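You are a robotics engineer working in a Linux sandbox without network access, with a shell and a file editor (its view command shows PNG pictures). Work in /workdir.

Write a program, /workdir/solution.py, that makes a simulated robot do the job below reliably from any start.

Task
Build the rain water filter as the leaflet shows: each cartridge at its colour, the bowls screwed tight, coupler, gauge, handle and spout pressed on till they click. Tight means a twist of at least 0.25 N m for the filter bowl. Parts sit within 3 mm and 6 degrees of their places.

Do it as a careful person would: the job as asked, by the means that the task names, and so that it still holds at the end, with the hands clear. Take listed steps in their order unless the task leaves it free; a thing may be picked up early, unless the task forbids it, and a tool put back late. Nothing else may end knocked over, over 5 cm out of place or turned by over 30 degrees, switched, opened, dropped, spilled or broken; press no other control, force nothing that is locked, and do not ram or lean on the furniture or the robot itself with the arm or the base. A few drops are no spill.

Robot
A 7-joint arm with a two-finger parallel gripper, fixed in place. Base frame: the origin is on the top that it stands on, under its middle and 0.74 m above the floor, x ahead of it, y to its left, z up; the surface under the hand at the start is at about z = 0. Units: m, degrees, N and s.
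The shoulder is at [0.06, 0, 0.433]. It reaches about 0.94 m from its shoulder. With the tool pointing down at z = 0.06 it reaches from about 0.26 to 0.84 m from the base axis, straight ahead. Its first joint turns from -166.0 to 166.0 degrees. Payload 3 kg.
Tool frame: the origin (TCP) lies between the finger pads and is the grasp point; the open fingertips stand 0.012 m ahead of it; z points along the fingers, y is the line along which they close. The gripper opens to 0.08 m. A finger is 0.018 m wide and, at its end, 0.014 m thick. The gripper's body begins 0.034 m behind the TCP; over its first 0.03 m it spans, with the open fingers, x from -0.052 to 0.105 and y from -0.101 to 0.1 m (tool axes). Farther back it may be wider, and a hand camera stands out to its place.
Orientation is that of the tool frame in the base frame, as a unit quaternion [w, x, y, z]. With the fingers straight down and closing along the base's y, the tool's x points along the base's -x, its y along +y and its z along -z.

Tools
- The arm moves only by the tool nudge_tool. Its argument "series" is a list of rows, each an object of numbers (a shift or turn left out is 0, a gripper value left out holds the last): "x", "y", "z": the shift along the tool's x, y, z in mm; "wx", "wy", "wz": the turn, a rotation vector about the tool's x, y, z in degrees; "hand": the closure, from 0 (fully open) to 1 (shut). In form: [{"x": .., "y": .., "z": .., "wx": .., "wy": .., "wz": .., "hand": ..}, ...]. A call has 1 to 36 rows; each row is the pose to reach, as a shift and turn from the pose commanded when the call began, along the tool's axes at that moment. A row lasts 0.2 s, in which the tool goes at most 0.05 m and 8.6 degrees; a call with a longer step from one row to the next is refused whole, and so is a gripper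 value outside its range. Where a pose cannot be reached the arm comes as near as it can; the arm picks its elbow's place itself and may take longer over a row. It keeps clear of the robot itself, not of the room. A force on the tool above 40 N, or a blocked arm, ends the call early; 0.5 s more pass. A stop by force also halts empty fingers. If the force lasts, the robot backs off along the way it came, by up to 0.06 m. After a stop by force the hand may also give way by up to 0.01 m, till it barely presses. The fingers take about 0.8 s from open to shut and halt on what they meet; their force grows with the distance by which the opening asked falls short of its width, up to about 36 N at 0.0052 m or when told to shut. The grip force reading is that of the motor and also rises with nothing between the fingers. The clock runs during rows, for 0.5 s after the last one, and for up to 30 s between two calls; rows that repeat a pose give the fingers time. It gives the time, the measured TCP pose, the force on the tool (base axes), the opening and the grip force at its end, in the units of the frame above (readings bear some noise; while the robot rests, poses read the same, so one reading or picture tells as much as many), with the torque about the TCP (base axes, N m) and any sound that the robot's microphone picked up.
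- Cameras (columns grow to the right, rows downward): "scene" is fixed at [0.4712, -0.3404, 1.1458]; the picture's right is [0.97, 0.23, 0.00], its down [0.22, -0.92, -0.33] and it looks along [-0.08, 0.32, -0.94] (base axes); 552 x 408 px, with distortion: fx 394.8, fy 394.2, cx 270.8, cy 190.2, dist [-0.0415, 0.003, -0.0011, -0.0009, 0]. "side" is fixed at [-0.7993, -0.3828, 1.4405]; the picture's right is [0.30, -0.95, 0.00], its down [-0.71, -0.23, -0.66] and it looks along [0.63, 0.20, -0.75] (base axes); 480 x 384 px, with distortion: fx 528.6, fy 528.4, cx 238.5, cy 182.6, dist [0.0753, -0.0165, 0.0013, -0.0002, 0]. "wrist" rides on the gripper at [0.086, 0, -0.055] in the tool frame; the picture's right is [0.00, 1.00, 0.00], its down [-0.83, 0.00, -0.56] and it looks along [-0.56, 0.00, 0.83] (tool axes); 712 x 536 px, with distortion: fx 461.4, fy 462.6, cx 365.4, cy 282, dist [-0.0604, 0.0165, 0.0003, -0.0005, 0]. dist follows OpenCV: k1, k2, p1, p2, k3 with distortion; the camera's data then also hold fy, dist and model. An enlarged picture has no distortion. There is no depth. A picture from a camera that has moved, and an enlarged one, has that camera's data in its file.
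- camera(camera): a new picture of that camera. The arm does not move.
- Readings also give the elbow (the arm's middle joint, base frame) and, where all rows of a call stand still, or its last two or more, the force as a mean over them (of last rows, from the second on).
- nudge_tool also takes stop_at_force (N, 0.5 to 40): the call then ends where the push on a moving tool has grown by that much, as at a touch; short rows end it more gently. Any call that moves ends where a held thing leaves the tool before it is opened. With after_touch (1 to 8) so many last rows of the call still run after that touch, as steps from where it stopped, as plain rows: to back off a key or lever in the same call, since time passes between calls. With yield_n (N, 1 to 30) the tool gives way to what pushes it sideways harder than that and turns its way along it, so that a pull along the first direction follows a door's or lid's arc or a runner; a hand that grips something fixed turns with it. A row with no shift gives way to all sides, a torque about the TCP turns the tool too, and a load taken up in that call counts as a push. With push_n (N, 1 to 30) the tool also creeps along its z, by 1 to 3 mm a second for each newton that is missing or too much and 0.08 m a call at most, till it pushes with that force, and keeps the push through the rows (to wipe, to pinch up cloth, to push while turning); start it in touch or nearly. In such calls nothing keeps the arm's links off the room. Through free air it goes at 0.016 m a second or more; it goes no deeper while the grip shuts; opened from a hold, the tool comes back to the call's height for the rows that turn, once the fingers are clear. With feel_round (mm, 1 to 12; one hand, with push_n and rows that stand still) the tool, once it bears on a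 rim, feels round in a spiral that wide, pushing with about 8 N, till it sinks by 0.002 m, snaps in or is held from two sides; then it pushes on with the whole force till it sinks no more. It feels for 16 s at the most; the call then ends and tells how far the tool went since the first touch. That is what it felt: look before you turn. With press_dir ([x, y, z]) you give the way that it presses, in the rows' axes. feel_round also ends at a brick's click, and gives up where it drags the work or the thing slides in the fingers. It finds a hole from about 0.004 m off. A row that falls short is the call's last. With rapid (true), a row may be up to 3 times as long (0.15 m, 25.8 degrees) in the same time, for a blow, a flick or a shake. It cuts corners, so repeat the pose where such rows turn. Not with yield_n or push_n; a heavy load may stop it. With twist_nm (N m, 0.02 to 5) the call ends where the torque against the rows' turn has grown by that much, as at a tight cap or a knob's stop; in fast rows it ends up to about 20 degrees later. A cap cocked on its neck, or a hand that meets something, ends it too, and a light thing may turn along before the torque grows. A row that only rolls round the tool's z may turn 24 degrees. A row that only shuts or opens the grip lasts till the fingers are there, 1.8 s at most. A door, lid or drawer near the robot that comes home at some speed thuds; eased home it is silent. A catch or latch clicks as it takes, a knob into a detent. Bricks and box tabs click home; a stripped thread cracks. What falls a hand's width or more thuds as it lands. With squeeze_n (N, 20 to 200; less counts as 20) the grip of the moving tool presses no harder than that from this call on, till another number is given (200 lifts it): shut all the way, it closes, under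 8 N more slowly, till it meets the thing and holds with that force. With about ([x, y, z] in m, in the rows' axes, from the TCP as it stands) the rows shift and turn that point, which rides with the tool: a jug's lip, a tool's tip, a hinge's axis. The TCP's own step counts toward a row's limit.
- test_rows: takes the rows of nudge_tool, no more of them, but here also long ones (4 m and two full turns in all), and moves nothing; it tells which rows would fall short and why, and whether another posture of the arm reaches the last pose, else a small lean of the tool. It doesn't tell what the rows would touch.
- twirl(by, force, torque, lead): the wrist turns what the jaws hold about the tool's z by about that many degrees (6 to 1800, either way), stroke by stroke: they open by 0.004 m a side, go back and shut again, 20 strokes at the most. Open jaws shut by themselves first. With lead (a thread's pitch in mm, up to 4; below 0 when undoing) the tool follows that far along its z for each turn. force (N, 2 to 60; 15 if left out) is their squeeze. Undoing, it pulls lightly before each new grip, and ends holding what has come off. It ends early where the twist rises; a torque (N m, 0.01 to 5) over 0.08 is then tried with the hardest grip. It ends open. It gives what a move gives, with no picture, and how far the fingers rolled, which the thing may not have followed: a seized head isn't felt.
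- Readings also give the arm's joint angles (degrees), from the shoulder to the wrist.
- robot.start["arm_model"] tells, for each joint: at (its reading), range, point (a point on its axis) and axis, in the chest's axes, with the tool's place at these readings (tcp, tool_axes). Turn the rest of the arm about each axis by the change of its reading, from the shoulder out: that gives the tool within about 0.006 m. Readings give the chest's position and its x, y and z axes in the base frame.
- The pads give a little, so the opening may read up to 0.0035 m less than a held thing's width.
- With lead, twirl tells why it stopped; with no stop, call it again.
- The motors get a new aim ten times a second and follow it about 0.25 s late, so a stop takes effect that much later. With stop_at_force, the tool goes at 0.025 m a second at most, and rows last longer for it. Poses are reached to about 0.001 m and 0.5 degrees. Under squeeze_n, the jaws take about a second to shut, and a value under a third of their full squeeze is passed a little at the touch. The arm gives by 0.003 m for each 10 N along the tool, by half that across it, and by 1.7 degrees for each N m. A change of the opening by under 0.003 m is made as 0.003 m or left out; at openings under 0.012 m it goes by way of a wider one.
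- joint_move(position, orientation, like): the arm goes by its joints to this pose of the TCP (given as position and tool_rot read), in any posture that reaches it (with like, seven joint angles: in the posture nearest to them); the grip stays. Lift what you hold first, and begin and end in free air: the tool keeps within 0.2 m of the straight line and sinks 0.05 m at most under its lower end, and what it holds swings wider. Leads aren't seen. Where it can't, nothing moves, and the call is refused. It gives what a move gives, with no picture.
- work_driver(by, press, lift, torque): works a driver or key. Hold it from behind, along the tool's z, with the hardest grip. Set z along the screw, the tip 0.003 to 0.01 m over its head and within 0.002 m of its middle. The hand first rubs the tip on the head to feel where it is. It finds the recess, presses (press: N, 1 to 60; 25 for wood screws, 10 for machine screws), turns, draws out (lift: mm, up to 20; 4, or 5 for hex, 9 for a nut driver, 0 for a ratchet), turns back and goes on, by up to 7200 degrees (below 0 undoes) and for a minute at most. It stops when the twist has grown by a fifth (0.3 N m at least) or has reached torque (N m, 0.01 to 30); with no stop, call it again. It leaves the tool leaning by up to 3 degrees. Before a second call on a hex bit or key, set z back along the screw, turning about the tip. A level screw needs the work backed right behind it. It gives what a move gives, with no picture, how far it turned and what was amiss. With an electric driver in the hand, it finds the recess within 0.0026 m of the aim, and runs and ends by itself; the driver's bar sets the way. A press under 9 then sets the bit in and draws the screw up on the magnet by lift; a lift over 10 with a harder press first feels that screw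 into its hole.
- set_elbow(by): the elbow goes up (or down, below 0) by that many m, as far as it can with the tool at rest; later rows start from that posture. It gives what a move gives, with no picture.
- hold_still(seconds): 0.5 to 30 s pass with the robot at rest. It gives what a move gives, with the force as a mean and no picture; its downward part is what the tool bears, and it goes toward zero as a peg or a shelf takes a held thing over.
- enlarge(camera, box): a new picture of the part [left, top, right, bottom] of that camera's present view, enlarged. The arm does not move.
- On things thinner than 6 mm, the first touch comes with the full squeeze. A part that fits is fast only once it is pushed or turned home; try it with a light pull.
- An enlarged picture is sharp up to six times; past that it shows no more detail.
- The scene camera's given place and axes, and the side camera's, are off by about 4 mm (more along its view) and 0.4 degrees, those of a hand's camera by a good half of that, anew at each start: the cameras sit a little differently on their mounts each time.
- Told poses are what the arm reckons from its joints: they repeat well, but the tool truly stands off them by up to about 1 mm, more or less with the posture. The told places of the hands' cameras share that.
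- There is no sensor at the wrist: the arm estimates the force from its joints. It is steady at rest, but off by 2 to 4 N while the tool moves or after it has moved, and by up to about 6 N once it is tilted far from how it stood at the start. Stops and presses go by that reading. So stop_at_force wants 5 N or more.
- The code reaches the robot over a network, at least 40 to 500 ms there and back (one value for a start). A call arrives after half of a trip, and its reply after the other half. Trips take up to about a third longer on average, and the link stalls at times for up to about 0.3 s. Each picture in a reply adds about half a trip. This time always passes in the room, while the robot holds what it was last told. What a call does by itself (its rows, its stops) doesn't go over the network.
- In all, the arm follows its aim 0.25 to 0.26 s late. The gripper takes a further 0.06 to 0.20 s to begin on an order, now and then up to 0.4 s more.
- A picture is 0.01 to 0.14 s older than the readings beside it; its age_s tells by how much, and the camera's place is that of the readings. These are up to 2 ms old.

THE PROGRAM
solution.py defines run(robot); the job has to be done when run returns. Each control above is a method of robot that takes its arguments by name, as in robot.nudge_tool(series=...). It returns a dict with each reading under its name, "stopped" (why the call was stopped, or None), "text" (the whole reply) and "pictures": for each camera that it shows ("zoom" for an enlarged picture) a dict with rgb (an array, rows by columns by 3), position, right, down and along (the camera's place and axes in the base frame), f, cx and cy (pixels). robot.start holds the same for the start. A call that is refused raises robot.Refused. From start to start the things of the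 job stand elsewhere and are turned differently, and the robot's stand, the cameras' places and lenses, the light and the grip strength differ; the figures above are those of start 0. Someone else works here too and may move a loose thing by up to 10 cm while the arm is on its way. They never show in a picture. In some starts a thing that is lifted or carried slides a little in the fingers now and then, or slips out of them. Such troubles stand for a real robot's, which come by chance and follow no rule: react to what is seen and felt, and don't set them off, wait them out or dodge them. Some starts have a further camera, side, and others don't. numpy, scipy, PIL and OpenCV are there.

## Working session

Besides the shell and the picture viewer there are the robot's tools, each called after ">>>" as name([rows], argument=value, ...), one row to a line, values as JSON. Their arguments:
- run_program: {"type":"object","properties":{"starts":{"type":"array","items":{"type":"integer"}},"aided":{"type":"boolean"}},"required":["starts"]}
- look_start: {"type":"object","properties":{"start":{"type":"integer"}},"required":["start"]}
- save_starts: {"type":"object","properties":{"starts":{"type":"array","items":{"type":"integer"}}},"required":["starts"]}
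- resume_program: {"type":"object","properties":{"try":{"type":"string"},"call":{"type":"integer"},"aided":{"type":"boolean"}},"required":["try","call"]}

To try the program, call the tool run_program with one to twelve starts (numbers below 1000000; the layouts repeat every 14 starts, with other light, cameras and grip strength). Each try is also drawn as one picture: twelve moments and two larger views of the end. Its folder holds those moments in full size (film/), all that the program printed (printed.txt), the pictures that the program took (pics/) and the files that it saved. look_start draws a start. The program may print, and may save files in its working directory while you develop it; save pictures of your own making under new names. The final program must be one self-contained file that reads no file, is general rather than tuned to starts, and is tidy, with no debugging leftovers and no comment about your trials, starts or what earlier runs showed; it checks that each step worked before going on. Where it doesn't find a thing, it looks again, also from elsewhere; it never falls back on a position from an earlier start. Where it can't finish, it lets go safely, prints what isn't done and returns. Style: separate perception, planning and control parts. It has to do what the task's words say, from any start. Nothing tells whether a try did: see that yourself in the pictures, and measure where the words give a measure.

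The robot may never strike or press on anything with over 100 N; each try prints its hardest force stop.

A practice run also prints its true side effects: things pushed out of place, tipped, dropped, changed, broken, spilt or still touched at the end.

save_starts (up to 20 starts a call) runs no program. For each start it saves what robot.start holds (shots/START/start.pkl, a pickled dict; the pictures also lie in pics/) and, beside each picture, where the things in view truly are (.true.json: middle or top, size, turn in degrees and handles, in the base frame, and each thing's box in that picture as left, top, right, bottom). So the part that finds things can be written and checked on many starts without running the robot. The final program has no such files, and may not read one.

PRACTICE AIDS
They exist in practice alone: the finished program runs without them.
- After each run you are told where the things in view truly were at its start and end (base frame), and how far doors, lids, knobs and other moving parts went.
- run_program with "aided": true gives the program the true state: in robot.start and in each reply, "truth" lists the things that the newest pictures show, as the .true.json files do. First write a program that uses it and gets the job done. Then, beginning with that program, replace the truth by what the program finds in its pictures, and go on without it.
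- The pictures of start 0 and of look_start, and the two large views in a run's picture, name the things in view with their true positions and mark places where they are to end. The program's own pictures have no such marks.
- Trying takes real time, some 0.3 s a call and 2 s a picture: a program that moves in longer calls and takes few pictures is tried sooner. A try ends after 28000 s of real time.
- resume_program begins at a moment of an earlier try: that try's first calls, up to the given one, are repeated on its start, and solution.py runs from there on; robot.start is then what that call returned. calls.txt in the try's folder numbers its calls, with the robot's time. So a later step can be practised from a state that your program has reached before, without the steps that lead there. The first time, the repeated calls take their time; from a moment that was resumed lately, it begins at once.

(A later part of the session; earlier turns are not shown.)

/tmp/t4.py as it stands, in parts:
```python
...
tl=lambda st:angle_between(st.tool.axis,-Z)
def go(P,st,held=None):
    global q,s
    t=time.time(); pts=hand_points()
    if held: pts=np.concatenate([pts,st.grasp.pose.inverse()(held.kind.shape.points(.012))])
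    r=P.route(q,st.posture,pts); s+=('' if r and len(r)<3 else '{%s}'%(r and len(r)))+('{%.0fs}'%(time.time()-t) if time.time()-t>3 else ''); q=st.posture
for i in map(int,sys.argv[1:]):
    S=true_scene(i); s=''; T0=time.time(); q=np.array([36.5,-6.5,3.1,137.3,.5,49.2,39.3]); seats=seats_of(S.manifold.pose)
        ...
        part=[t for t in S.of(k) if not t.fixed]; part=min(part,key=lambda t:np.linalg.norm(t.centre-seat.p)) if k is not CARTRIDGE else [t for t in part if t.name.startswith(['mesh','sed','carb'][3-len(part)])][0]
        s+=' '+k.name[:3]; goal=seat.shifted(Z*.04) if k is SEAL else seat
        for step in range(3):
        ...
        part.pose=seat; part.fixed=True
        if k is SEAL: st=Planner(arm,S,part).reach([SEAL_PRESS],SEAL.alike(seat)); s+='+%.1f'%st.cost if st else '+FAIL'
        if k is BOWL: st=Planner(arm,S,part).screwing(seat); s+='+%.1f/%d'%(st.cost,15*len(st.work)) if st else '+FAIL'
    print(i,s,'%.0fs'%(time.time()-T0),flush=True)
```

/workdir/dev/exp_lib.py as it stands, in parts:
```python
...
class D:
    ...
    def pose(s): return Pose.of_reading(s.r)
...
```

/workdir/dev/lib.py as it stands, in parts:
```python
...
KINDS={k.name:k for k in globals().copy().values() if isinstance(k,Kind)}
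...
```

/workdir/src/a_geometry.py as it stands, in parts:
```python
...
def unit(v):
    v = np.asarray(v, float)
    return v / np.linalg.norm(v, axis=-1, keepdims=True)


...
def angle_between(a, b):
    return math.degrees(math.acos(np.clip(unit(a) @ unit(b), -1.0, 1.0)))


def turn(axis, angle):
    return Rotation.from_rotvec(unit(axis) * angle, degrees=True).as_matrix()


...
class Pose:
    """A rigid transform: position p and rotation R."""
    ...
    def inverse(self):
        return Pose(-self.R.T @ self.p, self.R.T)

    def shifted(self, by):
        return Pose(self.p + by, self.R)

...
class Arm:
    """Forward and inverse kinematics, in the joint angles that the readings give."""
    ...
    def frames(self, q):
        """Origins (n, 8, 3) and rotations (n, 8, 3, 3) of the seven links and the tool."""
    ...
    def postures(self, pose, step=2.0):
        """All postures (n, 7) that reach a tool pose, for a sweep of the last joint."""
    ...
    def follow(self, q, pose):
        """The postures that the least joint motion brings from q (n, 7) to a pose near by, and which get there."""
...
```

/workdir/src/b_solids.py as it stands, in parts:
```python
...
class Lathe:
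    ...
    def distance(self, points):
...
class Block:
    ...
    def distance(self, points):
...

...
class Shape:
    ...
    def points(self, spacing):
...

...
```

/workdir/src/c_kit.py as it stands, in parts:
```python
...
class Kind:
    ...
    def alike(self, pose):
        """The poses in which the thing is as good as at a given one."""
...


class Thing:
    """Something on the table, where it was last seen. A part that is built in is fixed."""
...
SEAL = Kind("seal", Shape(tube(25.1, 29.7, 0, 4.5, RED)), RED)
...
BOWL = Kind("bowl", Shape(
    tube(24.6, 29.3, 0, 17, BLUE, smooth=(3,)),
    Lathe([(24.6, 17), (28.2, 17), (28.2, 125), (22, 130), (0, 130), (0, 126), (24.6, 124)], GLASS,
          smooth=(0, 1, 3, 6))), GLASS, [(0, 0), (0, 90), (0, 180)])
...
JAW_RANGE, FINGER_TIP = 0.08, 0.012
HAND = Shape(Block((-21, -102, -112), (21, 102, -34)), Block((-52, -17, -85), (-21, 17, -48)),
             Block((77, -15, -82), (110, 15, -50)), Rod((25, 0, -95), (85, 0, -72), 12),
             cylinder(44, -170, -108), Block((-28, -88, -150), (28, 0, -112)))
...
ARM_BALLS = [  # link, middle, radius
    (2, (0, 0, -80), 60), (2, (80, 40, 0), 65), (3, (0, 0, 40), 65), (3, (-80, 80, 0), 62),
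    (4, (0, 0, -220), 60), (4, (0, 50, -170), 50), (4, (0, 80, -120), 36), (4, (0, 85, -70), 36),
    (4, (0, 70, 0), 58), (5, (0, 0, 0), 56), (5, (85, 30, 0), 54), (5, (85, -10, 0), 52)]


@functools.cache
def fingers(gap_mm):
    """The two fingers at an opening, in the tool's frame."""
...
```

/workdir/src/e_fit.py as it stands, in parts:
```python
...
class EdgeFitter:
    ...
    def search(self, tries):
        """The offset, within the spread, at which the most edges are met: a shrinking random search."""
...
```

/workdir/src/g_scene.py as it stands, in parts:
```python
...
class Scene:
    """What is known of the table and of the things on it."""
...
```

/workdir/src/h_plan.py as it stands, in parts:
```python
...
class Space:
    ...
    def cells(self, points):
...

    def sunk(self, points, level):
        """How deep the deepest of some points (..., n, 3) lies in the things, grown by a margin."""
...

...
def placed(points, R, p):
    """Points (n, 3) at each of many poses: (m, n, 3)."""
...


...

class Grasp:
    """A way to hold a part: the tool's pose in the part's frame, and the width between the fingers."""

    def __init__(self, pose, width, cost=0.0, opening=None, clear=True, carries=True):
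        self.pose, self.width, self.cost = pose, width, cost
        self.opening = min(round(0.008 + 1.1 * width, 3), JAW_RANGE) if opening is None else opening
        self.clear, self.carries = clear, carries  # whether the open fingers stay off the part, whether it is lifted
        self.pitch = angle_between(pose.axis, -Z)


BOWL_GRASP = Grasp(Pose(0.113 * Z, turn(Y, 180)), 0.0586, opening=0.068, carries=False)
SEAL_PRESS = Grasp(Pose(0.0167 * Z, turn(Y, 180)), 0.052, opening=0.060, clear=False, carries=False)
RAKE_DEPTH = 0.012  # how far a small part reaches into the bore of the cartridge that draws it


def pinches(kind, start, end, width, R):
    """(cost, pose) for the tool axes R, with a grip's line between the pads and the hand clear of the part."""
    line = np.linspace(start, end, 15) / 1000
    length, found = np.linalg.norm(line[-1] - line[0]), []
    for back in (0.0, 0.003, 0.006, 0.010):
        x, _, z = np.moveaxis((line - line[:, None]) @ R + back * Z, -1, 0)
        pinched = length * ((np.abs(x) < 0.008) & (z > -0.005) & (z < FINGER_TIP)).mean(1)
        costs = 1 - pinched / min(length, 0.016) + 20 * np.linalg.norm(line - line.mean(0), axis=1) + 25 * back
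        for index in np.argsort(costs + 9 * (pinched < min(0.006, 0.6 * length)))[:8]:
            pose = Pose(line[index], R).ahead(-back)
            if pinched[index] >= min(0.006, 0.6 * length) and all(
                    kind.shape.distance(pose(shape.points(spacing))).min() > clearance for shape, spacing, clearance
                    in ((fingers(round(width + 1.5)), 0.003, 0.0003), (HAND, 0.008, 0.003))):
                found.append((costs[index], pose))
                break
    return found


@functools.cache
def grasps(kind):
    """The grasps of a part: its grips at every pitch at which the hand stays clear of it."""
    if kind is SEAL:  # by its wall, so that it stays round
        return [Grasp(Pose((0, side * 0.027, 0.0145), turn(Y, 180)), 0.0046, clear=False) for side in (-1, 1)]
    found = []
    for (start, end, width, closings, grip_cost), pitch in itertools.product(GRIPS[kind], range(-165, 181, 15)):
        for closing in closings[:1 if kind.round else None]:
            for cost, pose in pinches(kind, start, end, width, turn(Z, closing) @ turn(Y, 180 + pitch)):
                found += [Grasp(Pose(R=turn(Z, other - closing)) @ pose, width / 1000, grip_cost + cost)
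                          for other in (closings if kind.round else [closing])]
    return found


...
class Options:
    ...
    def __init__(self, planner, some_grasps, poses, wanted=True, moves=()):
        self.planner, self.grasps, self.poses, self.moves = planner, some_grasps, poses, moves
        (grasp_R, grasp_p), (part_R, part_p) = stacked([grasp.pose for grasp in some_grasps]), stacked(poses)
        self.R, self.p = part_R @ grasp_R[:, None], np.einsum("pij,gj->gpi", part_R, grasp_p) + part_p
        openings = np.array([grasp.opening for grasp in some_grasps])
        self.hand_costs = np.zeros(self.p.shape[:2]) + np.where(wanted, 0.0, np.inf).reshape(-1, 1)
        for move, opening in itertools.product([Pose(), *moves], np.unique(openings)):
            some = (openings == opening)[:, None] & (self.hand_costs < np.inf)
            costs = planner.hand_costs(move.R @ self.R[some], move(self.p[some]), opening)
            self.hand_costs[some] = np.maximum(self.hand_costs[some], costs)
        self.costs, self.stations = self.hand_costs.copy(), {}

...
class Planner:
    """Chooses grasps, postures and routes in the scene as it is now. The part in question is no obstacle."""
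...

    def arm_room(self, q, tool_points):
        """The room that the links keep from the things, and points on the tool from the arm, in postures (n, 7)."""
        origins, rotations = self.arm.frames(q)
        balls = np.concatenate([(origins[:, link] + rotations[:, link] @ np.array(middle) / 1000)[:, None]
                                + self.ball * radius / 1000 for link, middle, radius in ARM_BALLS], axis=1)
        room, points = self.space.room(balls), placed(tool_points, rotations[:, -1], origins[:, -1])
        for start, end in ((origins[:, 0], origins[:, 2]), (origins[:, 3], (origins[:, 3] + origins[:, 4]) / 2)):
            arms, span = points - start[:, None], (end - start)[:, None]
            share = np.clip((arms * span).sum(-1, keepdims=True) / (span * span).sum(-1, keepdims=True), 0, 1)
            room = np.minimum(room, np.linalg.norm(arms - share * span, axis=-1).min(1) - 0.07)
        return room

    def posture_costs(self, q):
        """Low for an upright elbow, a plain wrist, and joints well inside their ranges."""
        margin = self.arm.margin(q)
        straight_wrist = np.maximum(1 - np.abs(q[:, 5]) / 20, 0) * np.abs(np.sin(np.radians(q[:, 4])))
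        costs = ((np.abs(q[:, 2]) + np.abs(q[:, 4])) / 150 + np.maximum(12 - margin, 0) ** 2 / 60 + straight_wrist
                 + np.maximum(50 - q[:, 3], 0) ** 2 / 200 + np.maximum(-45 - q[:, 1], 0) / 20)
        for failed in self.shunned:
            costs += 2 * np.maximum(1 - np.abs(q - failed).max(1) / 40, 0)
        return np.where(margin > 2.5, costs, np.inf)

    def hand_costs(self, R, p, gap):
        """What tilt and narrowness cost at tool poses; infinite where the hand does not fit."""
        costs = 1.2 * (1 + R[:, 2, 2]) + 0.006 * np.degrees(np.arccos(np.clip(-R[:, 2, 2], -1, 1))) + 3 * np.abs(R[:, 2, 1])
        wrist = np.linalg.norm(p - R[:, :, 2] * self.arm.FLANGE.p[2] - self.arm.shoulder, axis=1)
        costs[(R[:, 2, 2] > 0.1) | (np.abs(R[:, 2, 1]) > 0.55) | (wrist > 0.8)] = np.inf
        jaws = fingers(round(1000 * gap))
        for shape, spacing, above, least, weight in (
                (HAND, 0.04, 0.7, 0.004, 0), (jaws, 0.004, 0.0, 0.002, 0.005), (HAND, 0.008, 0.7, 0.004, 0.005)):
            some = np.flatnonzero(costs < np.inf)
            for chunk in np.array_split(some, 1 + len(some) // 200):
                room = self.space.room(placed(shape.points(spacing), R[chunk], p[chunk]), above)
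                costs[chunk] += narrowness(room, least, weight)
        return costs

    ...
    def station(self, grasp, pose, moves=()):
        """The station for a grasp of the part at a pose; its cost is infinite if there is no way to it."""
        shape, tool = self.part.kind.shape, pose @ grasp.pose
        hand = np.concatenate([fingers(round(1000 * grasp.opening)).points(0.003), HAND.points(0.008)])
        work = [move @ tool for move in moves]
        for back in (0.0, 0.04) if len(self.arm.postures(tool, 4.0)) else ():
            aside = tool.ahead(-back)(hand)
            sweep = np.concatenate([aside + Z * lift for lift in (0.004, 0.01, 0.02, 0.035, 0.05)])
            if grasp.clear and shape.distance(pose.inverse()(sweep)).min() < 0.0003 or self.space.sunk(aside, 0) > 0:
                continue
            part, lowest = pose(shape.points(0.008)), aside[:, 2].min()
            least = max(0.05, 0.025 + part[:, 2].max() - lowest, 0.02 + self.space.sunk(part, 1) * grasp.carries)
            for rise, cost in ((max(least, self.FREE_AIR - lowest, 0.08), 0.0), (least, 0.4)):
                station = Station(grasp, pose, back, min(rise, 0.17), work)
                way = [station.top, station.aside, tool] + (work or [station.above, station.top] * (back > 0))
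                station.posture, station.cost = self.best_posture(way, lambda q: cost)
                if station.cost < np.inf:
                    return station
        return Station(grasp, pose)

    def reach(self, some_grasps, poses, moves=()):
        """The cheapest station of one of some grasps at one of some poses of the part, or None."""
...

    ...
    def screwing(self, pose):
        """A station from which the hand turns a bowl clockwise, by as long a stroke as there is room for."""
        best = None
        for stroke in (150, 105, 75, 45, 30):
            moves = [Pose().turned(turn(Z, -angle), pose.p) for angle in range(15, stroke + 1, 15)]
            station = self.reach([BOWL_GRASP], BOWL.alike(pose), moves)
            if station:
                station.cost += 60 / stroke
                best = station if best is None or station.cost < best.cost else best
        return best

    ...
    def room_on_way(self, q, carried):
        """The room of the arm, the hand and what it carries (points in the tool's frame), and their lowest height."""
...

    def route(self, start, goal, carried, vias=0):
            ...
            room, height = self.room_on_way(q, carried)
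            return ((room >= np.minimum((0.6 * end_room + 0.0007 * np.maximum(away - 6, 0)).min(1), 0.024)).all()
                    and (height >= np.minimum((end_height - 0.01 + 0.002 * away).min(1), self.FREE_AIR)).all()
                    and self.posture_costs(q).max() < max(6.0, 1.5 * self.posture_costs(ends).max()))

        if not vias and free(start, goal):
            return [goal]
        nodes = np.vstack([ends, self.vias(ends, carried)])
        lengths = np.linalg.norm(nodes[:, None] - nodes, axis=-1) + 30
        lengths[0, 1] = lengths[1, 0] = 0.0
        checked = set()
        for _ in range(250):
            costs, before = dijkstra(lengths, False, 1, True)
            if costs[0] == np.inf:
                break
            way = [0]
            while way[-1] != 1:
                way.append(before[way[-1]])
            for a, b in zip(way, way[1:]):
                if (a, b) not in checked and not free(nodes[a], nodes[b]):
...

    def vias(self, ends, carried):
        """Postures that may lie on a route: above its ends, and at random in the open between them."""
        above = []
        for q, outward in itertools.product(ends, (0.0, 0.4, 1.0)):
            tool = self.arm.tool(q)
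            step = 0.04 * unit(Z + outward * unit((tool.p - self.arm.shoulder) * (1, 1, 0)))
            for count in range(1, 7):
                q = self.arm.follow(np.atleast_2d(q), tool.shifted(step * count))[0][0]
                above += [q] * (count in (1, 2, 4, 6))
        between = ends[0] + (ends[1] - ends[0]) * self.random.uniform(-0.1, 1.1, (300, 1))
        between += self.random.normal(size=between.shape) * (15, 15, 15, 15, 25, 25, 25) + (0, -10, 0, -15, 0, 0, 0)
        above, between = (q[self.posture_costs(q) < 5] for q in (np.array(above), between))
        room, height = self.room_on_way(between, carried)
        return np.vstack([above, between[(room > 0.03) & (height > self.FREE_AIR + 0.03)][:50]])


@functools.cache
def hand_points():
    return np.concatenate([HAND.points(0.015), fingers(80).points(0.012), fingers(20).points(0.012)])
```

>>> run_program(starts=[16])

```text
start 16: the program ran to its end; ended at 10 s after 210 calls; force stops 0; side effects: none; picture: runs/022_start16/film.png
truly, at the start (base frame, m): bowl seal middle [0.364, 0.267, 0.018], turned -100.0 degrees; mesh cartridge middle [0.254, 0.526, 0.045], turned -7.0 degrees; cartridge plug middle [0.141, -0.165, 0.014], turned -84.0 degrees; bowl seal middle [0.348, 0.173, 0.018], turned -100.0 degrees; sediment cartridge middle [0.321, 0.373, 0.045], turned 5.0 degrees; cartridge plug middle [0.408, -0.076, 0.014], turned 98.0 degrees; bowl seal middle [0.332, 0.08, 0.018], turned -100.0 degrees; carbon cartridge middle [0.026, 0.282, 0.045], turned -175.0 degrees; cartridge plug middle [0.059, -0.336, 0.029], turned -97.0 degrees; inlet strainer middle [0.4, -0.227, 0.014], turned 30.0 degrees; filter bowl middle [-0.033, 0.404, 0.029], turned -8.0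 degrees; filter bowl middle [0.089, 0.565, 0.029], turned 86.0 degrees; filter bowl middle [0.346, 0.571, 0.029], turned 78.0 degrees; hose coupler middle [0.197, -0.228, 0.062], turned -97.0 degrees; pressure gauge middle [0.128, -0.282, 0.028], turned -97.0 degrees; tap handle middle [0.12, -0.344, 0.041], turned -97.0 degrees
truly, at the end (base frame, m): bowl seal middle [0.364, 0.267, 0.018], turned -100.0 degrees; mesh cartridge middle [0.254, 0.526, 0.045], turned -7.0 degrees; cartridge plug middle [0.141, -0.165, 0.014], turned -84.0 degrees; bowl seal middle [0.348, 0.173, 0.018], turned -100.0 degrees; sediment cartridge middle [0.321, 0.373, 0.045], turned 5.0 degrees; cartridge plug middle [0.408, -0.076, 0.014], turned 98.0 degrees; bowl seal middle [0.332, 0.08, 0.018], turned -100.0 degrees; carbon cartridge middle [0.026, 0.282, 0.045], turned -175.0 degrees; cartridge plug middle [0.059, -0.336, 0.029], turned -97.0 degrees; inlet strainer middle [0.4, -0.227, 0.014], turned 30.0 degrees; filter bowl middle [-0.033, 0.404, 0.029], turned -8.0 degrees; filter bowl middle [0.089, 0.565, 0.029], turned 86.0 degrees; filter bowl middle [0.346, 0.571, 0.029], turned 78.0 degrees; hose coupler middle [0.197, -0.228, 0.062], turned -97.0 degrees; pressure gauge middle [0.128, -0.282, 0.028], turned -97.0 degrees; tap handle middle [0.12, -0.344, 0.041], turned -97.0 degrees
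{'stopped': None, 'text': "would fall short: row 1 (row 1: the arm would meet the robot's body; short by 0.075 m and 23.0 degrees; no clear posture reaches the last pose from here; it does with the tool turned by [8.0, 29.0, 0.0] degrees about the base axes)", 'would fall short': "row 1 (row 1: the arm would meet the robot's body; short by 0.075 m and 23.0 degrees; no clear posture reaches the last pose from here; it does with the tool turned by [8.0, 29.0, 0.0] degrees about the base axes)", 'pictures': {}}
would fall short: row 1 (row 1: the arm would meet the robot's body; short by 0.029 m and 14.0 degrees; another posture of the arm reaches the last pose)
40.47126865386963
```

```bash
cd /workdir && cat > /tmp/d3.py <<'E'
import pickle,re,collections
o=pickle.load(open('/workdir/runs/022_start16/probe.pkl','rb')); rows=collections.OrderedDict()
for z,pitch,yaw,p,R,tr in o:
    t=tr['text']; c='OK' if 'fall short' not in t or not tr.get('would fall short') else 'A ' if 'another posture' in t else 'x '
    m=re.search(r'turned by \[(.*?)\]',t)
    if m: c='%2.0f'%sum(float(v)**2 for v in m.group(1).split(','))**.5
    rows.setdefault((z,pitch),[]).append(c)
print(' '*12,' '.join('%4d'%y for y in list(range(-60,61,15))+list(range(120,241,30))))
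for k,v in rows.items(): print('%.3f %5d '%k,' '.join('%4s'%c for c in v))
print(set(re.sub(r'[-\d.]+','#',x[-1]['text']) for x in o))
E
python /tmp/d3.py
```

```text
              -60  -45  -30  -15    0   15   30   45   60  120  150  180  210  240
0.057     0    30   15   A    A    A    OK   OK   16   30   x    15   x    30   15
0.057   -15    15   15   OK   OK   OK   OK   OK   15   15   30   15   30   30   15
0.057   -30    15   OK   OK   OK   OK   A    OK   OK   15   15   OK   15   15   15
0.070     0    x    16   A    A    A    OK   OK   16   30   x    15   x    30   30
0.070   -15    30   A    OK   OK   A    OK   OK   OK   15   30   15   30   30   15
0.070   -30    15   OK   OK   OK   OK   A    OK   OK   15   15   OK   15   15   15
0.110     0    x    30   A    15   A    A    15   A    30   x    15   x    30   30
0.110   -15    30   15   A    A    A    A    A    A    15   30   15   30   15   15
0.110   -30    30   A    OK   OK   OK   A    OK   OK   OK   30   OK   OK   OK   OK
0.160     0    x    16   A    A    A    A    A    A    15   30   15   30   15   15
0.160   -15    15   15   A    A    A    A    A    A    15   15   A    15   A    15
0.160   -30    15   A    OK   OK   15   15   14   A    A    30   OK   OK   OK   A 
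0.220     0    15   A    A    A    A    A    A    A    A    15   A    16   15   A 
0.220   -15    15   A    A    A    A    A    A    A    A    A    A    A    A    A 
0.220   -30    15   15   OK   15   15   15   14   15   15   15   OK   OK   15   15
{"would fall short: row # (row #: the arm would meet the robot's body; short by # m and # degrees; another posture of the arm reaches the last pose)", 'would fall short: row # (row #: joint # at its end (# is at the shoulder); short by # m and # degrees; no clear posture reaches the last pose from here)', 'would fall short: row # (row #: joint # at its end (# is at the shoulder); short by # m and # degrees; another posture of the arm reaches the last pose)', "would fall short: row # (row #: the arm would meet the robot's body; short by # m and # degrees; no clear posture reaches the last pose from here)", 'every row is in reach', 'would fall short: row # (row #: joint # at its end (# is at the shoulder); short by # m and # degrees; no clear posture reaches the last pose from here; it does with the tool turned by [#, #, #] degrees about the base axes)', "would fall short: row # (row #: the arm would meet the robot's body; short by # m and # degrees; no clear posture reaches the last pose from here; it does with the tool turned by [#, #, #] degrees about the base axes)", 'would fall short: row # (row #: joint #, # at its end (# is at the shoulder); short by # m and # degrees; another posture of the arm reaches the last pose)', 'would fall short: row # (row #: joint #, # at its end (# is at the shoulder); short by # m and # degrees; no clear posture reaches the last pose from here; it does with the tool turned by [#, #, #] degrees about the base axes)'}
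```

View /workdir/runs/021_start16/film.png

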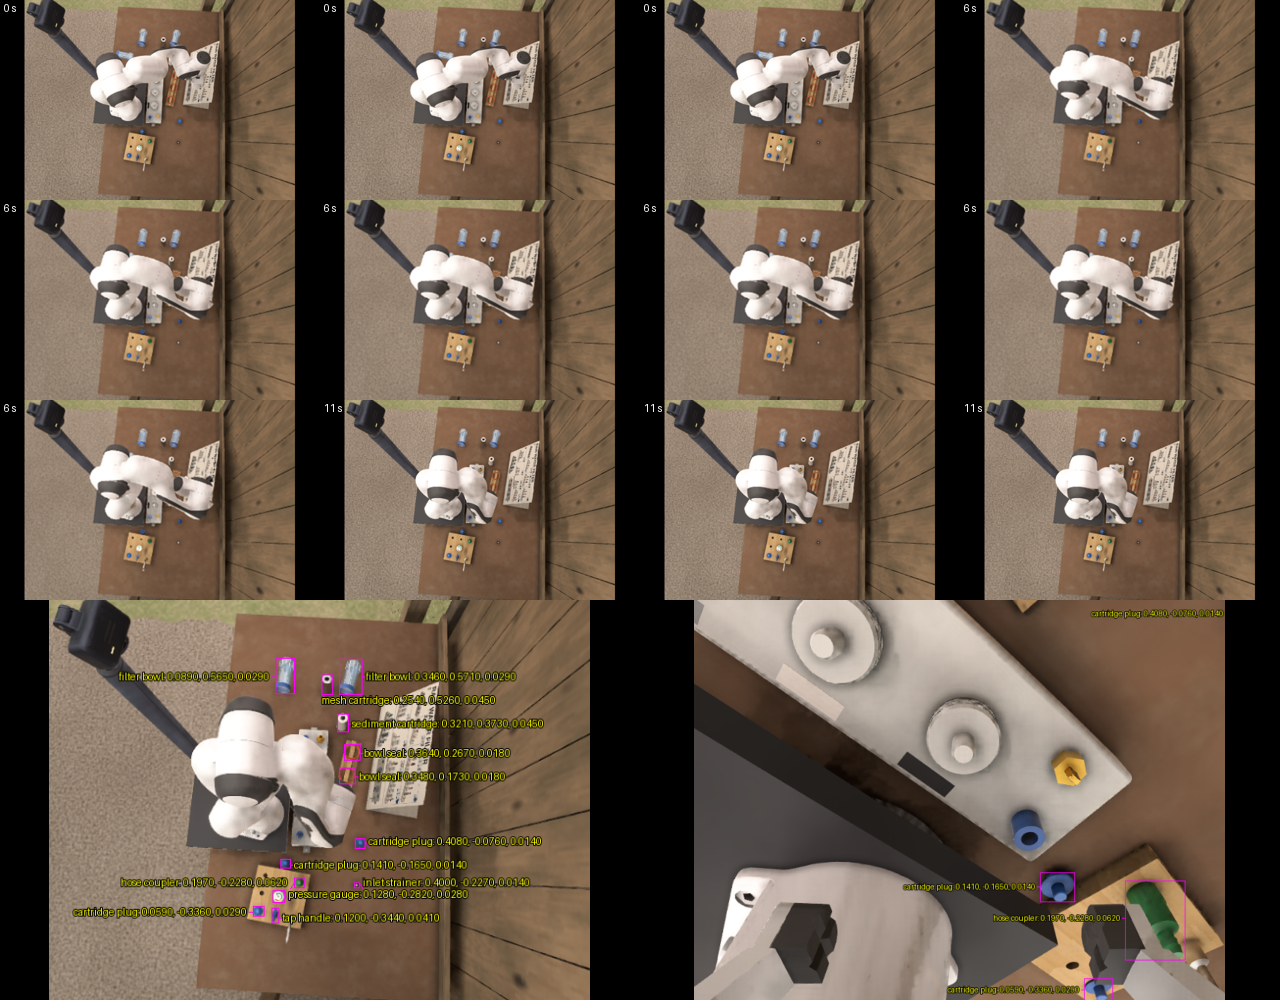

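```bash
cd /workdir
cat > /tmp/d2.py <<'E'
exec(open('/workdir/dev/lib.py').read())
np.set_printoptions(precision=0)
arm=Arm(pickle.load(open('/workdir/shots/0/start.pkl','rb')))
def seg(points,a,b):
    arms,span=points-a[:,None],(b-a)[:,None]; sh=np.clip((arms*span).sum(-1,keepdims=True)/(span*span).sum(-1,keepdims=True),0,1); return np.linalg.norm(arms-sh*span,axis=-1)
def rooms(q):
    o,R=arm.frames(q); pts=placed(HAND.points(.02),R[:,-1],o[:,-1])
    balls=np.stack([o[:,l]+R[:,l]@np.array(m)/1000 for l,m,r in ARM_BALLS[5:]],1); rad=np.array([r for l,m,r in ARM_BALLS[5:]])/1000
    caps=[(o[:,0]-Z*.31,o[:,0],.06),(o[:,1]-R[:,1,:,2]*.07,o[:,1]+R[:,1,:,2]*.07,.058),(o[:,0],o[:,2],.06)]
    return np.array([[(seg(pts,a,b)-r).min(1),(seg(balls,a,b)-r-rad).min(1)] for a,b,r in caps]).reshape(6,-1).T*1000
print(rooms(np.array([[-34.6,-8.5,35.5,169.3,-163.3,-18.2,-55.1],[-31.7,-14.5,31.3,169.8,-160.6,-23.8,-59.]])))
o=pickle.load(open('/workdir/runs/022_start16/probe.pkl','rb')); import collections; rows=collections.OrderedDict()
for z,pitch,yaw,p,R,tr in o:
    ok='no clear' not in tr['text']; Q=arm.postures(Pose(p,R),2.)
    if len(Q): r=rooms(Q); j=r.min(1).argmax(); s='%3.0f%s'%(r[j].min(),'abcdef'[r[j].argmin()])
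    else: s='none'
    rows.setdefault((z,pitch),[]).append(s+('+' if ok else '-'))
for k,v in rows.items(): print('%.3f %3d '%k,' '.join(v))
E
OMP_NUM_THREADS=1 python /tmp/d2.py
```

```text
[[43. 45. 26. 10. 65. 45.]
 [43. 46.  9. 15. 57. 46.]]
0.057   0   -4a-  14a-  40a+  42a+  42a+  43a+  41a+  39a-  18a-  -4a-  24a- -15a-  -6a-  20a-
0.057 -15    6a-  28a-  53a+  55a+  57a+  58a+  55a+  56a-  33a-   6a-  28a-   2a-   6a-  33a-
0.057 -30   14a-  37a+  63a+  70a+  73a+  74a+  71a+  68a+  43a-  14a-  38a+  24a-  26a-  43a-
0.070   0   -4a-  14a-  40a+  42a+  42a+  43a+  41a+  39a-  18a-  -4a-  24a- -15a-  -6a-  20a-
0.070 -15    4a-  25a+  50a+  55a+  56a+  57a+  55a+  56a+  30a-   4a-  28a-   2a-   6a-  30a-
0.070 -30   11a-  34a+  60a+  70a+  73a+  74a+  71a+  66a+  40a-  11a-  38a+  24a-  26a-  40a-
0.110   0   -4a-  14a-  40a+  42a-  42a+  43a+  41a-  39a+  18a-  -4a-  24a- -15a-  -6a-  20a-
0.110 -15    2a-  23a-  49a+  55a+  56a+  57a+  55a+  55a+  29a-   2a-  28a-   2a-   6a-  29a-
0.110 -30   10a-  33a+  60a+  70a+  73a+  74a+  71a+  66a+  39a+  10a-  38a+  24a+  26a+  39a+
0.160   0   -4a-  14a-  40a+  42a+  42a+  43a+  41a+  39a+  18a-  -4a-  24a- -15a-  -6a-  20a-
0.160 -15    2a-  23a-  49a+  55a+  56a+  57a+  55a+  55a+  29a-   2a-  28a+   2a-   6a+  29a-
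0.160 -30   10a-  33a+  60a+  33d+ -24d- -20d-  51d-  66a+  39a+  10a-  38a+  24a+  26a+  39a+
0.220   0   -4a-  14a+  17d+  18d+  17d+  18d+  17d+  16d+  17d+  -4a-  17d+ -15a-  -6a-  17d+
0.220 -15    2a-  23a+  49a+  49d+  43d+  42d+  45d+  41c+  29a+   2a+  28a+   2a+   6a+  29a+
0.220 -30  none- none- none+ -32d- -19d- -16d-  41d- -38d- none- none-  34d+  24a+  26a- none-
```

```bash
cd /workdir && python - <<'E'
s=open('src/h_plan.py').read()
i=s.index('class Grasp:'); j=s.index('def pinches(')
s=s[:i]+'''class Grasp:
    """A way to hold or touch a part: the tool's pose in the part's frame, and the width between the fingers.

    The slack is how far the fingertips may reach below the tops of things that they are meant to touch.
    """

    def __init__(self, pose, width, cost=0.0, opening=None, slack=0.0, carries=True):
        self.pose, self.width, self.cost, self.slack, self.carries = pose, width, cost, slack, carries
        self.opening = min(round(0.008 + 1.1 * width, 3), JAW_RANGE) if opening is None else opening
        self.pitch = angle_between(pose.axis, -Z)


def tips_at(point, pitch):
    """The tool's pose, pitched from straight down, that has the lowest edge of its fingertips at a point."""
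    R = turn(Y, 180 + pitch)
    return Pose(point - R @ (-0.009 * np.sign(pitch), 0, FINGER_TIP), R)


# A seal is taken by its wall, so that it stays round, and pressed down by two fingers astride the boss.
SEAL_GRASPS = [Grasp(tips_at(np.array([0.003 * np.sign(pitch), side * 0.027, 0]), pitch), 0.0046, abs(pitch) / 15, slack=0.022)
               for side in (-1, 1) for pitch in (0, -15, 15)]
SEAL_PRESSES = [Grasp(tips_at(0.0045 * Z, pitch), 0.052, opening=0.052, slack=0.022, carries=False)
                for pitch in range(-45, 46, 15)]
BOWL_TURNS = [Grasp(Pose(0.113 * Z, turn(Y, 180 + pitch)), 0.0586, abs(pitch) / 20, opening=0.068, carries=False)
              for pitch in range(-45, 46, 15)]
RAKE_DEPTH = 0.012  # how far a small part reaches into the bore of the cartridge that draws it


'''+s[j:]
i=s.index('    if kind is SEAL:  # by its wall'); j=s.index('    found = []\n    for (start, end, width, closings')
s=s[:i]+'    if kind is SEAL:\n        return SEAL_GRASPS\n'+s[j:]
s=s.replace("move(self.p[some]), opening)","move(self.p[some]), opening, some_grasps[0].slack)")
s=s.replace("def hand_costs(self, R, p, gap):","def hand_costs(self, R, p, gap, slack=0.0):")
s=s.replace('''        for shape, spacing, above, least, weight in (
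                (HAND, 0.04, 0.7, 0.004, 0), (jaws, 0.004, 0.0, 0.002, 0.005), (HAND, 0.008, 0.7, 0.004, 0.005)):
            some = np.flatnonzero(costs < np.inf)
            for chunk in np.array_split(some, 1 + len(some) // 200):
                room = self.space.room(placed(shape.points(spacing), R[chunk], p[chunk]), above)
''','''        for points, lift, above, least, weight in ((HAND.points(0.04), 0.0, 0.7, 0.004, 0.0),
                                                   (jaws.points(0.004), slack, 0.0, 0.002, 0.005),
                                                   (HAND.points(0.008), 0.0, 0.7, 0.004, 0.005)):
            some = np.flatnonzero(costs < np.inf)
            for chunk in np.array_split(some, 1 + len(some) // 200):
                room = self.space.room(placed(points, R[chunk], p[chunk] + lift * Z), above)
''')
s=s.replace("            if grasp.clear and shape.distance(pose.inverse()(sweep)).min() < 0.0003 or self.space.sunk(aside, 0) > 0:","            if not grasp.slack and (shape.distance(pose.inverse()(sweep)).min() < 0.0003 or self.space.sunk(aside, 0) > 0):")
s=s.replace("self.reach([BOWL_GRASP], BOWL.alike(pose), moves)","self.reach(BOWL_TURNS, BOWL.alike(pose), moves)").replace("station.cost += 60 / stroke","station.cost += station.grasp.cost + 90 / stroke")
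i=s.index('    def arm_room('); j=s.index('    def posture_costs(')
s=s[:i]+'''    def arm_room(self, q, tool_points):
        """The room that the links keep from the things, and the wrist and points on the tool from the robot itself."""
        origins, rotations = self.arm.frames(q)
        middles = np.stack([origins[:, link] + rotations[:, link] @ np.array(middle) / 1000 for link, middle, _ in ARM_BALLS], 1)
        radii = np.array([radius for _, _, radius in ARM_BALLS]) / 1000
        room = self.space.room((middles[:, :, None] + radii[:, None, None] * self.ball).reshape(len(q), -1, 3))
        points = np.float32(np.hstack([placed(tool_points, rotations[:, -1], origins[:, -1]), middles[:, WRIST_BALLS]]))
        radii = np.concatenate([np.zeros(len(tool_points)), radii[WRIST_BALLS]])
        shoulder, axle = origins[:, 0], 0.07 * rotations[:, 1, :, 2]
        for start, end, radius in ((shoulder - 0.33 * Z, shoulder - 0.25 * Z, 0.082), (shoulder - 0.25 * Z, shoulder, 0.06),
                                   (shoulder - axle, shoulder + axle, 0.058), (shoulder, origins[:, 2], 0.06)):
            arms, span = points - np.float32(start[:, None]), np.float32(end - start)[:, None]
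            share = np.clip((arms * span).sum(-1, keepdims=True) / (span * span).sum(-1, keepdims=True), 0, 1)
            room = np.minimum(room, (np.linalg.norm(arms - share * span, axis=-1) - radii).min(1) - radius - SELF_MARGIN)
        return room

'''+s[j:]
open('src/h_plan.py','w').write(s)
s=open('src/c_kit.py').read()
s=s.replace("(5, (85, -10, 0), 52)]\n","(5, (85, -10, 0), 52)]\nWRIST_BALLS = slice(5, None)\nSELF_MARGIN = 0.012  # the arm keeps at least this far from itself\n")
open('src/c_kit.py','w').write(s)
s=open('/tmp/t4.py').read()
s=s.replace("seat.shifted(Z*.04)","seat.shifted(Z*.018)").replace("reach([SEAL_PRESS],SEAL.alike(seat)); s+='+%.1f'%st.cost","reach(SEAL_PRESSES,SEAL.alike(seat)); s+='+%.1f(%.0f)'%(st.cost,tl(st))").replace("'+%.1f/%d'%(st.cost,15*len(st.work))","'+%.1f(%.0f)/%d'%(st.cost,tl(st),15*len(st.work))")
s=s.replace("; q=st.posture\n","\n    if not r: pickle.dump((q,st.posture,pts,[(t.kind.name,t.pose.p,t.pose.R) for t in S.things if t is not held],S.table),open('/tmp/nr%d_%d.pkl'%(i,len(s)),'wb'))\n    q=st.posture\n")
open('/tmp/t4.py','w').write(s)
E
rm -f /tmp/nr*.pkl; export OMP_NUM_THREADS=1 OPENBLAS_NUM_THREADS=1; (python /tmp/t4.py 0 1 2 4 > /tmp/o1 2>&1 & python /tmp/t4.py 8 9 12 > /tmp/o2 2>&1; wait); cat /tmp/o1 /tmp/o2
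cat > /tmp/d2.py <<'E'
exec(open('/workdir/dev/lib.py').read())
np.set_printoptions(precision=0)
arm=Arm(pickle.load(open('/workdir/shots/0/start.pkl','rb')))
for f in sorted(glob.glob('/tmp/nr*.pkl'))[:8]:
    a,b,pts,T,tab=pickle.load(open(f,'rb')); S=Scene(); S.table=tab; S.things=[Thing(KINDS[n],Pose(p,R)) for n,p,R in T]; P=Planner(arm,S); e=np.array([a,b])
    r,h=P.room_on_way(e,pts); print(f,a,b,r*1000,h*1000,P.posture_costs(e)*10,len(P.vias(e,pts)))
E
python /tmp/d2.py
```

```text
0  rake(172,25)2.9(60)>[80. 84.][1s] sea:0.0+0.4(0) sea:0.1+0.6(15) sea:1.5+0.9(30) car:0.0 car:0.4(15>15) car:1.4(30>30) plu:2.2 plu:0.6(15>15) plu:1.6(30>30) bow:0.3{3}+1.5(0)/150 bow:3.0(0>90){3}+2.1(0)/150 bow:4.4(33>60){None}+4.3(0)/105 str:0.9(15>15) cou:1.5(30>30) gau:3.7(15>15){None}{None}:0.5 spo:3.8(45>45)[8s]{4} han:3.6(45>45) 42s
1  sea:0.1+0.4(0) sea:0.1+0.5(0) sea:1.7+0.9(30) car:0.0 car:0.3 car:0.9(30>30) plu:0.4 plu:0.6(15>15) plu:1.4(30>30) bow:0.3{None}+1.3(0)/150 bow:0.0:3.1(45>45){None}+1.5(0)/150 bow:2.3(30>60)+3.8(0)/105 str:1.2(15>15) cou:1.3(30>30) gau:3.8(15>15){None}{None}:0.6 spo:3.9(45>45){3} han:3.6(45>45) 31s
2  rake(141,-165)2.6(30)>[128.  16.][2s] sea:1.6+0.8(30) sea:2.7+1.9(0) sea:2.7+2.3(15) car:0.7(30>30) car:1.6(45>45) car:2.2(45>45){3} plu:1.4(30>30){3} plu:3.3(30>30) plu:3.1(60>60) bow:2.4(15>75){3}+3.7(30)/105 bow:2.8(15>75)+7.2(15)/45 bow:2.1(15>75){None}+7.5(15)/45 str:0.6 cou:1.3(30>30) gau:3.7(15>15){3} spo:4.7(45>45){3} han:3.4(45>45){3} 51s
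4  rake(181,27)3.1(60)>[ 56. 104.][2s] sea:0.3+0.5(0) sea:0.1+0.7(15) sea:1.6+0.9(30) car:0.1 car:0.5(15>15) car:1.1(30>30) plu:1.8 plu:FAIL(239,68) plu:1.8(30>30) bow:0.3+1.5(0)/150 bow:3.1(45>45)+2.1(0)/150 bow:4.6(15>90)+4.3(0)/105 str:0.9 cou:1.3(15>15) gau:4.2 spo:3.2(45>45) han:3.5(45>45) 30s
8  rake(187,6)2.9(60)>[ 52. 124.][2s] sea:0.1+0.4(0) sea:0.1+0.7(15) sea:1.5+0.9(30) car:0.0 car:0.5(15>15) car:1.0(30>30) plu:2.4 plu:2.7 plu:1.9(30>30) bow:2.4(15>75)+1.5(0)/150 bow:2.7(45>45){3}+2.1(0)/150 bow:3.4(15>90)+4.3(0)/105 str:0.5 cou:1.5(30>30) gau:1.8:0.6 spo:4.2(45>45)[8s]{None} han:3.7(45>45) 41s
9  sea:1.7+0.8(30) sea:2.2+1.9(15) sea:4.1{3}{3}+2.2(15) car:1.0(30>30) car:2.0(45>45) car:2.1(45>45){3} plu:4.7(14>30){3} plu:3.7(30>30) plu:3.2(60>60) bow:2.1(15>75){3}+3.9(30)/105 bow:2.8(45>45)+6.9(0)/75 bow:2.2(30>60)+7.6(15)/45 str:2.0 cou:1.1(15>15) gau:3.5(15>15){3}{3} spo:4.6(45>45){None}{3} han:3.9(45>45) 48s
12  rake(168,-72)5.0(60)>[ 60. -48.][1s] sea:0.1+0.4(0) sea:0.1+0.7(15) sea:1.5+0.9(30) car:0.1 car:0.5(15>15) car:0.9(30>30) plu:2.0 plu:1.8(30>30) plu:6.4(15>15) bow:2.3(15>75)+1.3(0)/105 bow:2.7(45>45){None}+2.1(0)/150 bow:4.7(33>75)+4.3(0)/105 str:0.7 cou:1.5(30>30) gau:3.2(15>15):1.0 spo:3.7(45>45){4} han:3.6(45>45) 32s
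/tmp/nr0_228.pkl [ -2.  65.  21.  65.  12.  30. -89.] [-123.   43.   82.  162.   -0.   59.   51.] [36.  4.] [143. 125.] [2. 5.] 72
/tmp/nr0_290.pkl [  23.   32.   -0.  113.   -4.   66. -185.] [-108.   24.   42.  152.  155.  -27. -137.] [24. 24.] [157. 150.] [ 0. 19.] 62
/tmp/nr0_296.pkl [-108.   24.   42.  152.  155.  -27. -137.] [-70.  26.  -4. 126.   3.  44.  -1.] [24. 36.] [131. 131.] [19.  0.] 62
/tmp/nr12_207.pkl [  12.   54.    6.   99.   -3.  -18. -185.] [ -98.   38.   86.  155.   -2.   51. -121.] [36.  4.] [133. 129.] [1. 6.] 74
/tmp/nr1_129.pkl [  71.   49.   -1.   81.    1.   50. -117.] [ 72.   3.  -1. 149.   0.  28.  55.] [36.  4.] [ 80. 125.] [0. 0.] 74
/tmp/nr1_165.pkl [ 92.  27.  19. 131. -74.  57. -29.] [  81.   -7.  -30.  161.   69.   45. -145.] [36.  4.] [136. 131.] [6. 7.] 74
/tmp/nr1_253.pkl [  66.   35.    1.  107.   11.   67. -165.] [ -67.   24.   42.  152.  155.  -27. -137.] [24. 24.] [157. 150.] [ 1. 19.] 62
/tmp/nr1_259.pkl [ -67.   24.   42.  152.  155.  -27. -137.] [-16.  26.  -4. 125.   1.  44.  -5.] [24. 36.] [130. 130.] [19.  0.] 62
```

```bash
cd /workdir && python - <<'E'
s=open('src/h_plan.py').read()
s=s.replace('''            least = max(0.05, 0.025 + part[:, 2].max() - lowest, 0.02 + self.space.sunk(part, 1) * grasp.carries)
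''','''            beneath = self.space.maps[2][self.space.cells(part)].max() if grasp.carries else 0.0
            least = max(0.05, 0.025 + part[:, 2].max() - lowest, 0.025 + beneath - part[:, 2].min())
''')
open('src/h_plan.py','w').write(s)
E
cat > /tmp/d2.py <<'E'
exec(open('/workdir/dev/lib.py').read())
np.set_printoptions(precision=0)
arm=Arm(pickle.load(open('/workdir/shots/0/start.pkl','rb')))
for f in ['/tmp/nr0_290.pkl']+sorted(glob.glob('/tmp/nr[89]*.pkl')):
    a,b,pts,T,tab=pickle.load(open(f,'rb')); S=Scene(); S.table=tab; S.things=[Thing(KINDS[n],Pose(p,R)) for n,p,R in T]; P=Planner(arm,S); e=np.array([a,b])
    r,h=P.room_on_way(e,pts); V=P.vias(e,pts); print(f,a,b,r*1000,h*1000,P.posture_costs(e)*10,len(V))
    for end in e:
      for v in V[np.argsort(np.linalg.norm(V-end,axis=1))[[0,3,9]]]:
        q=np.linspace(end,v,9); r,h=P.room_on_way(q,pts); print(v,r*1000,h*1000,P.posture_costs(q).max())
E
OMP_NUM_THREADS=1 python /tmp/d2.py
```

```text
/tmp/nr0_290.pkl [  23.   32.   -0.  113.   -4.   66. -185.] [-108.   24.   42.  152.  155.  -27. -137.] [24. 24.] [157. 150.] [ 0. 19.] 62
[  23.   27.   -0.  113.   -4.   70. -185.] [24. 36. 36. 36. 36. 36. 36. 36. 36.] [157. 162. 167. 172. 177. 182. 187. 192. 197.] 0.028871542465802993
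[  23.   23.   -0.  113.   -4.   74. -186.] [24. 36. 36. 36. 36. 36. 36. 36. 36.] [157. 167. 177. 187. 197. 207. 217. 227. 237.] 0.028871542465802993
[  13.   26.   -9.   89.    0.   78. -195.] [24. 36. 36. 36. 36. 36. 36. 36. 36.] [157. 178. 200. 224. 249. 274. 301. 329. 357.] 0.06205941825915841
[ -78.   17.   56.  143.  145.  -30. -141.] [24. 36. 36. 36. 36. 36. 36. 36. 36.] [150. 155. 161. 167. 174. 182. 190. 198. 206.] 2.816326122376095
[ -81.    9.   44.  135.  141.  -16. -117.] [24. 36. 14.  8. 24. 36. 36. 36. 36.] [150. 154. 160. 170. 181. 194. 211. 230. 252.] 1.875214059352728
[ -87.   10.   43.  106.  126.  -20. -178.] [24.  8. 14. 36. 36. 36. 36. 36. 36.] [150. 158. 177. 203. 236. 278. 327. 384. 439.] 1.875214059352728
/tmp/nr8_292.pkl [  37.   48.  -57.  164.  113.   -4. -185.] [-21. -17.  -6. 168.  12.  73.  11.] [36. 36.] [ 87. 124.] [19.  6.] 66
[  37.   57.  -74.  153.  112.   -3. -183.] [36. 36. 36. 36. 36. 36. 36. 36. 36.] [ 87.  95. 105. 116. 128. 141. 156. 171. 188.] 2.018102157077836
[  34.   28.  -62.  165.  106.  -21. -191.] [36. 36. 36. 36. 36. 36. 36. 36. 36.] [ 87.  92.  97. 102. 107. 112. 117. 122. 127.] 1.8906040117812646
[  33.  -33.  -42.  149.   87.   -3. -140.] [36. 36. 36. 36. 36. 36. 36. 36. 36.] [ 87.  64.  62.  83. 126. 191. 257. 327. 406.] 1.8906040117812646
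[-20. -17.  -5. 162.  13.  79.  13.] [36. 36. 36. 36. 36. 36. 36. 24. 24.] [124. 127. 131. 134. 138. 141. 145. 149. 152.] 0.6364323157874046
[-20. -17.  -5. 156.  13.  84.  14.] [36. 36. 36. 36. 24. 24. 24. 24. 24.] [124. 130. 137. 144. 151. 158. 165. 173. 181.] 0.6364323157874046
[-22. -39.  -6. 157.  11. 105.  19.] [36. 36. 36. 36. 36. 36. 36. 36. 24.] [124. 143. 162. 181. 202. 222. 243. 263. 284.] 0.6364323157874046
/tmp/nr9_296.pkl [  -2.   16.   65.  159.  -59.   34. -197.] [ 56.  79. -67. 159. 115.  27.  -9.] [24. 36.] [150. 189.] [ 8. 12.] 64
[ -19.    6.   59.  149.  -64.   29. -203.] [24. 24. 14. 14. 24. 36. 36. 36. 36.] [150. 155. 160. 166. 173. 181. 190. 199. 210.] 1.4892336291331025
[ -16.    5.   53.  138.  -56.    3. -202.] [24. 36. 36. 36. 36. 36. 36. 36. 36.] [150. 160. 174. 190. 211. 234. 260. 289. 321.] 1.9191541980521185
[ -37.   13.  102.  162.  -48.   37. -206.] [24. 24. 34. 34. 34. 36. 36. 36. 36.] [150. 156. 162. 167. 172. 177. 182. 186. 190.] 2.3553150597811614
[ 52.  79. -73. 157. 108.  28.  -9.] [36. 36. 36. 36. 36. 36. 36. 36. 36.] [189. 192. 196. 199. 203. 206. 210. 214. 217.] 1.2096775764478302
[ 49.  79. -79. 154. 101.  30.  -9.] [36. 36. 36. 36. 36. 36. 36. 36. 36.] [189. 195. 201. 208. 215. 222. 229. 237. 246.] 1.2096775764478302
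[ 73.  75. -72. 163. 148.  30. -19.] [36. 36. 36. 36. 36. 36. 36. 36. 31.] [189. 191. 193. 195. 197. 200. 203. 206. 210.] 1.4921741122729386
```

```bash
cd /workdir && python - <<'E'
s=open('src/h_plan.py').read()
i=s.index('    def vias(self'); j=s.index('@functools.cache\ndef hand_points')
s=s[:i]+'''    def vias(self, ends, carried):
        """Postures that may lie on a route: above its ends, with the arm raised, and at random between them."""
        above = []
        for q, outward in itertools.product(ends, (0.0, 0.4, 1.0)):
            tool = self.arm.tool(q)
            step = 0.04 * unit(Z + outward * unit((tool.p - self.arm.shoulder) * (1, 1, 0)))
            for count in range(1, 6):
                q = self.arm.follow(np.atleast_2d(q), tool.shifted(step * count))[0][0]
                above += [q] * (count in (1, 3, 5))
        between = ends[0] + (ends[1] - ends[0]) * np.clip(self.random.uniform(-0.3, 1.3, (200, 1)), 0, 1)
        between += self.random.normal(size=between.shape) * 10
        between[:, 1:4] += (np.array([0, 0, 100]) - between[:, 1:4]) * self.random.uniform(0.2, 1, (200, 1))
        above, between = (q[self.posture_costs(q) < 5] for q in (np.array(above), between))
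        room, height = self.room_on_way(between, carried)
        return np.vstack([above, between[(room > 0.03) & (height > self.FREE_AIR + 0.08)][:30]])


'''+s[j:]
s=s.replace("axis=-1) + 30\n","axis=-1) ** 1.3 + 200\n").replace("for _ in range(250):","for _ in range(500):")
open('src/h_plan.py','w').write(s)
E
rm -f /tmp/nr*.pkl; export OMP_NUM_THREADS=1 OPENBLAS_NUM_THREADS=1; (python /tmp/t4.py 0 1 2 4 3 5 6 > /tmp/o1 2>&1 & python /tmp/t4.py 8 9 12 7 10 11 > /tmp/o2 2>&1; wait); cat /tmp/o1 /tmp/o2 | python -c "
import sys,re
for l in sys.stdin:
    w=l.split(); print(w[0],[x for x in w[1:] if re.search(r'FAIL|None|\{[4-9]|s\]|s\}|:[5-9]\.|\+[5-9]\.',x)],w[-1])"
```

```text
0 ['84.][1s]', 'gau:3.7(15>15){None}{None}:0.5{3}', 'spo:3.8(45>45)[8s]{4}'] 41s
1 ['gau:3.8(15>15){None}{None}:0.6{3}', 'spo:3.9(45>45){None}'] 30s
2 ['16.][2s]', 'bow:2.8(30>60)+7.2(15)/45', 'bow:2.1(15>75){3}+7.5(15)/45', 'gau:3.7(15>15){3}{4}'] 51s
4 ['104.][2s]', 'plu:FAIL(239,68)'] 31s
3 ['sea:3.5{4}{4}+2.3(15)', 'bow:3.0(15>75)+5.9(0)/105', 'bow:2.1(15>75)+7.5(15)/45', 'gau:3.9(15>15){3}{4}', 'spo:5.2(45>45)'] 51s
5 ['spo:3.4(45>45){4}'] 37s
6 ['-104.][2s]', '72.][3s]', 'gau:1.8{4}{4}:1.0{None}', 'spo:3.7(45>45){None}'] 41s
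8 ['124.][2s]', 'spo:4.2(45>45)[8s]{3}{None}'] 41s
9 ['sea:4.1{4}{4}+2.2(15)', 'plu:4.7(14>30){5}', 'bow:2.8(45>45)+6.9(0)/75', 'bow:2.1(30>60)+7.6(15)/45', 'gau:3.5(15>15){3}{4}', 'spo:4.6(45>45){None}{3}'] 50s
12 ['-48.][1s]', 'plu:6.4(15>15){3}', 'gau:3.2(15>15){3}:1.0{None}', 'spo:3.7(45>45){None}'] 34s
7 ['sea:3.7{3}{4}+2.1(45)', 'bow:3.3(0>90){3}+5.8(0)/105', 'bow:2.0(30>60)+7.6(15)/45', 'gau:3.7(15>15){3}{4}', 'spo:4.5(45>45){None}{3}'] 53s
10 [] 19s
11 ['bow:7.1(33>75)+2.0(0)/150', 'gau:3.6{3}{None}'] 21s
```

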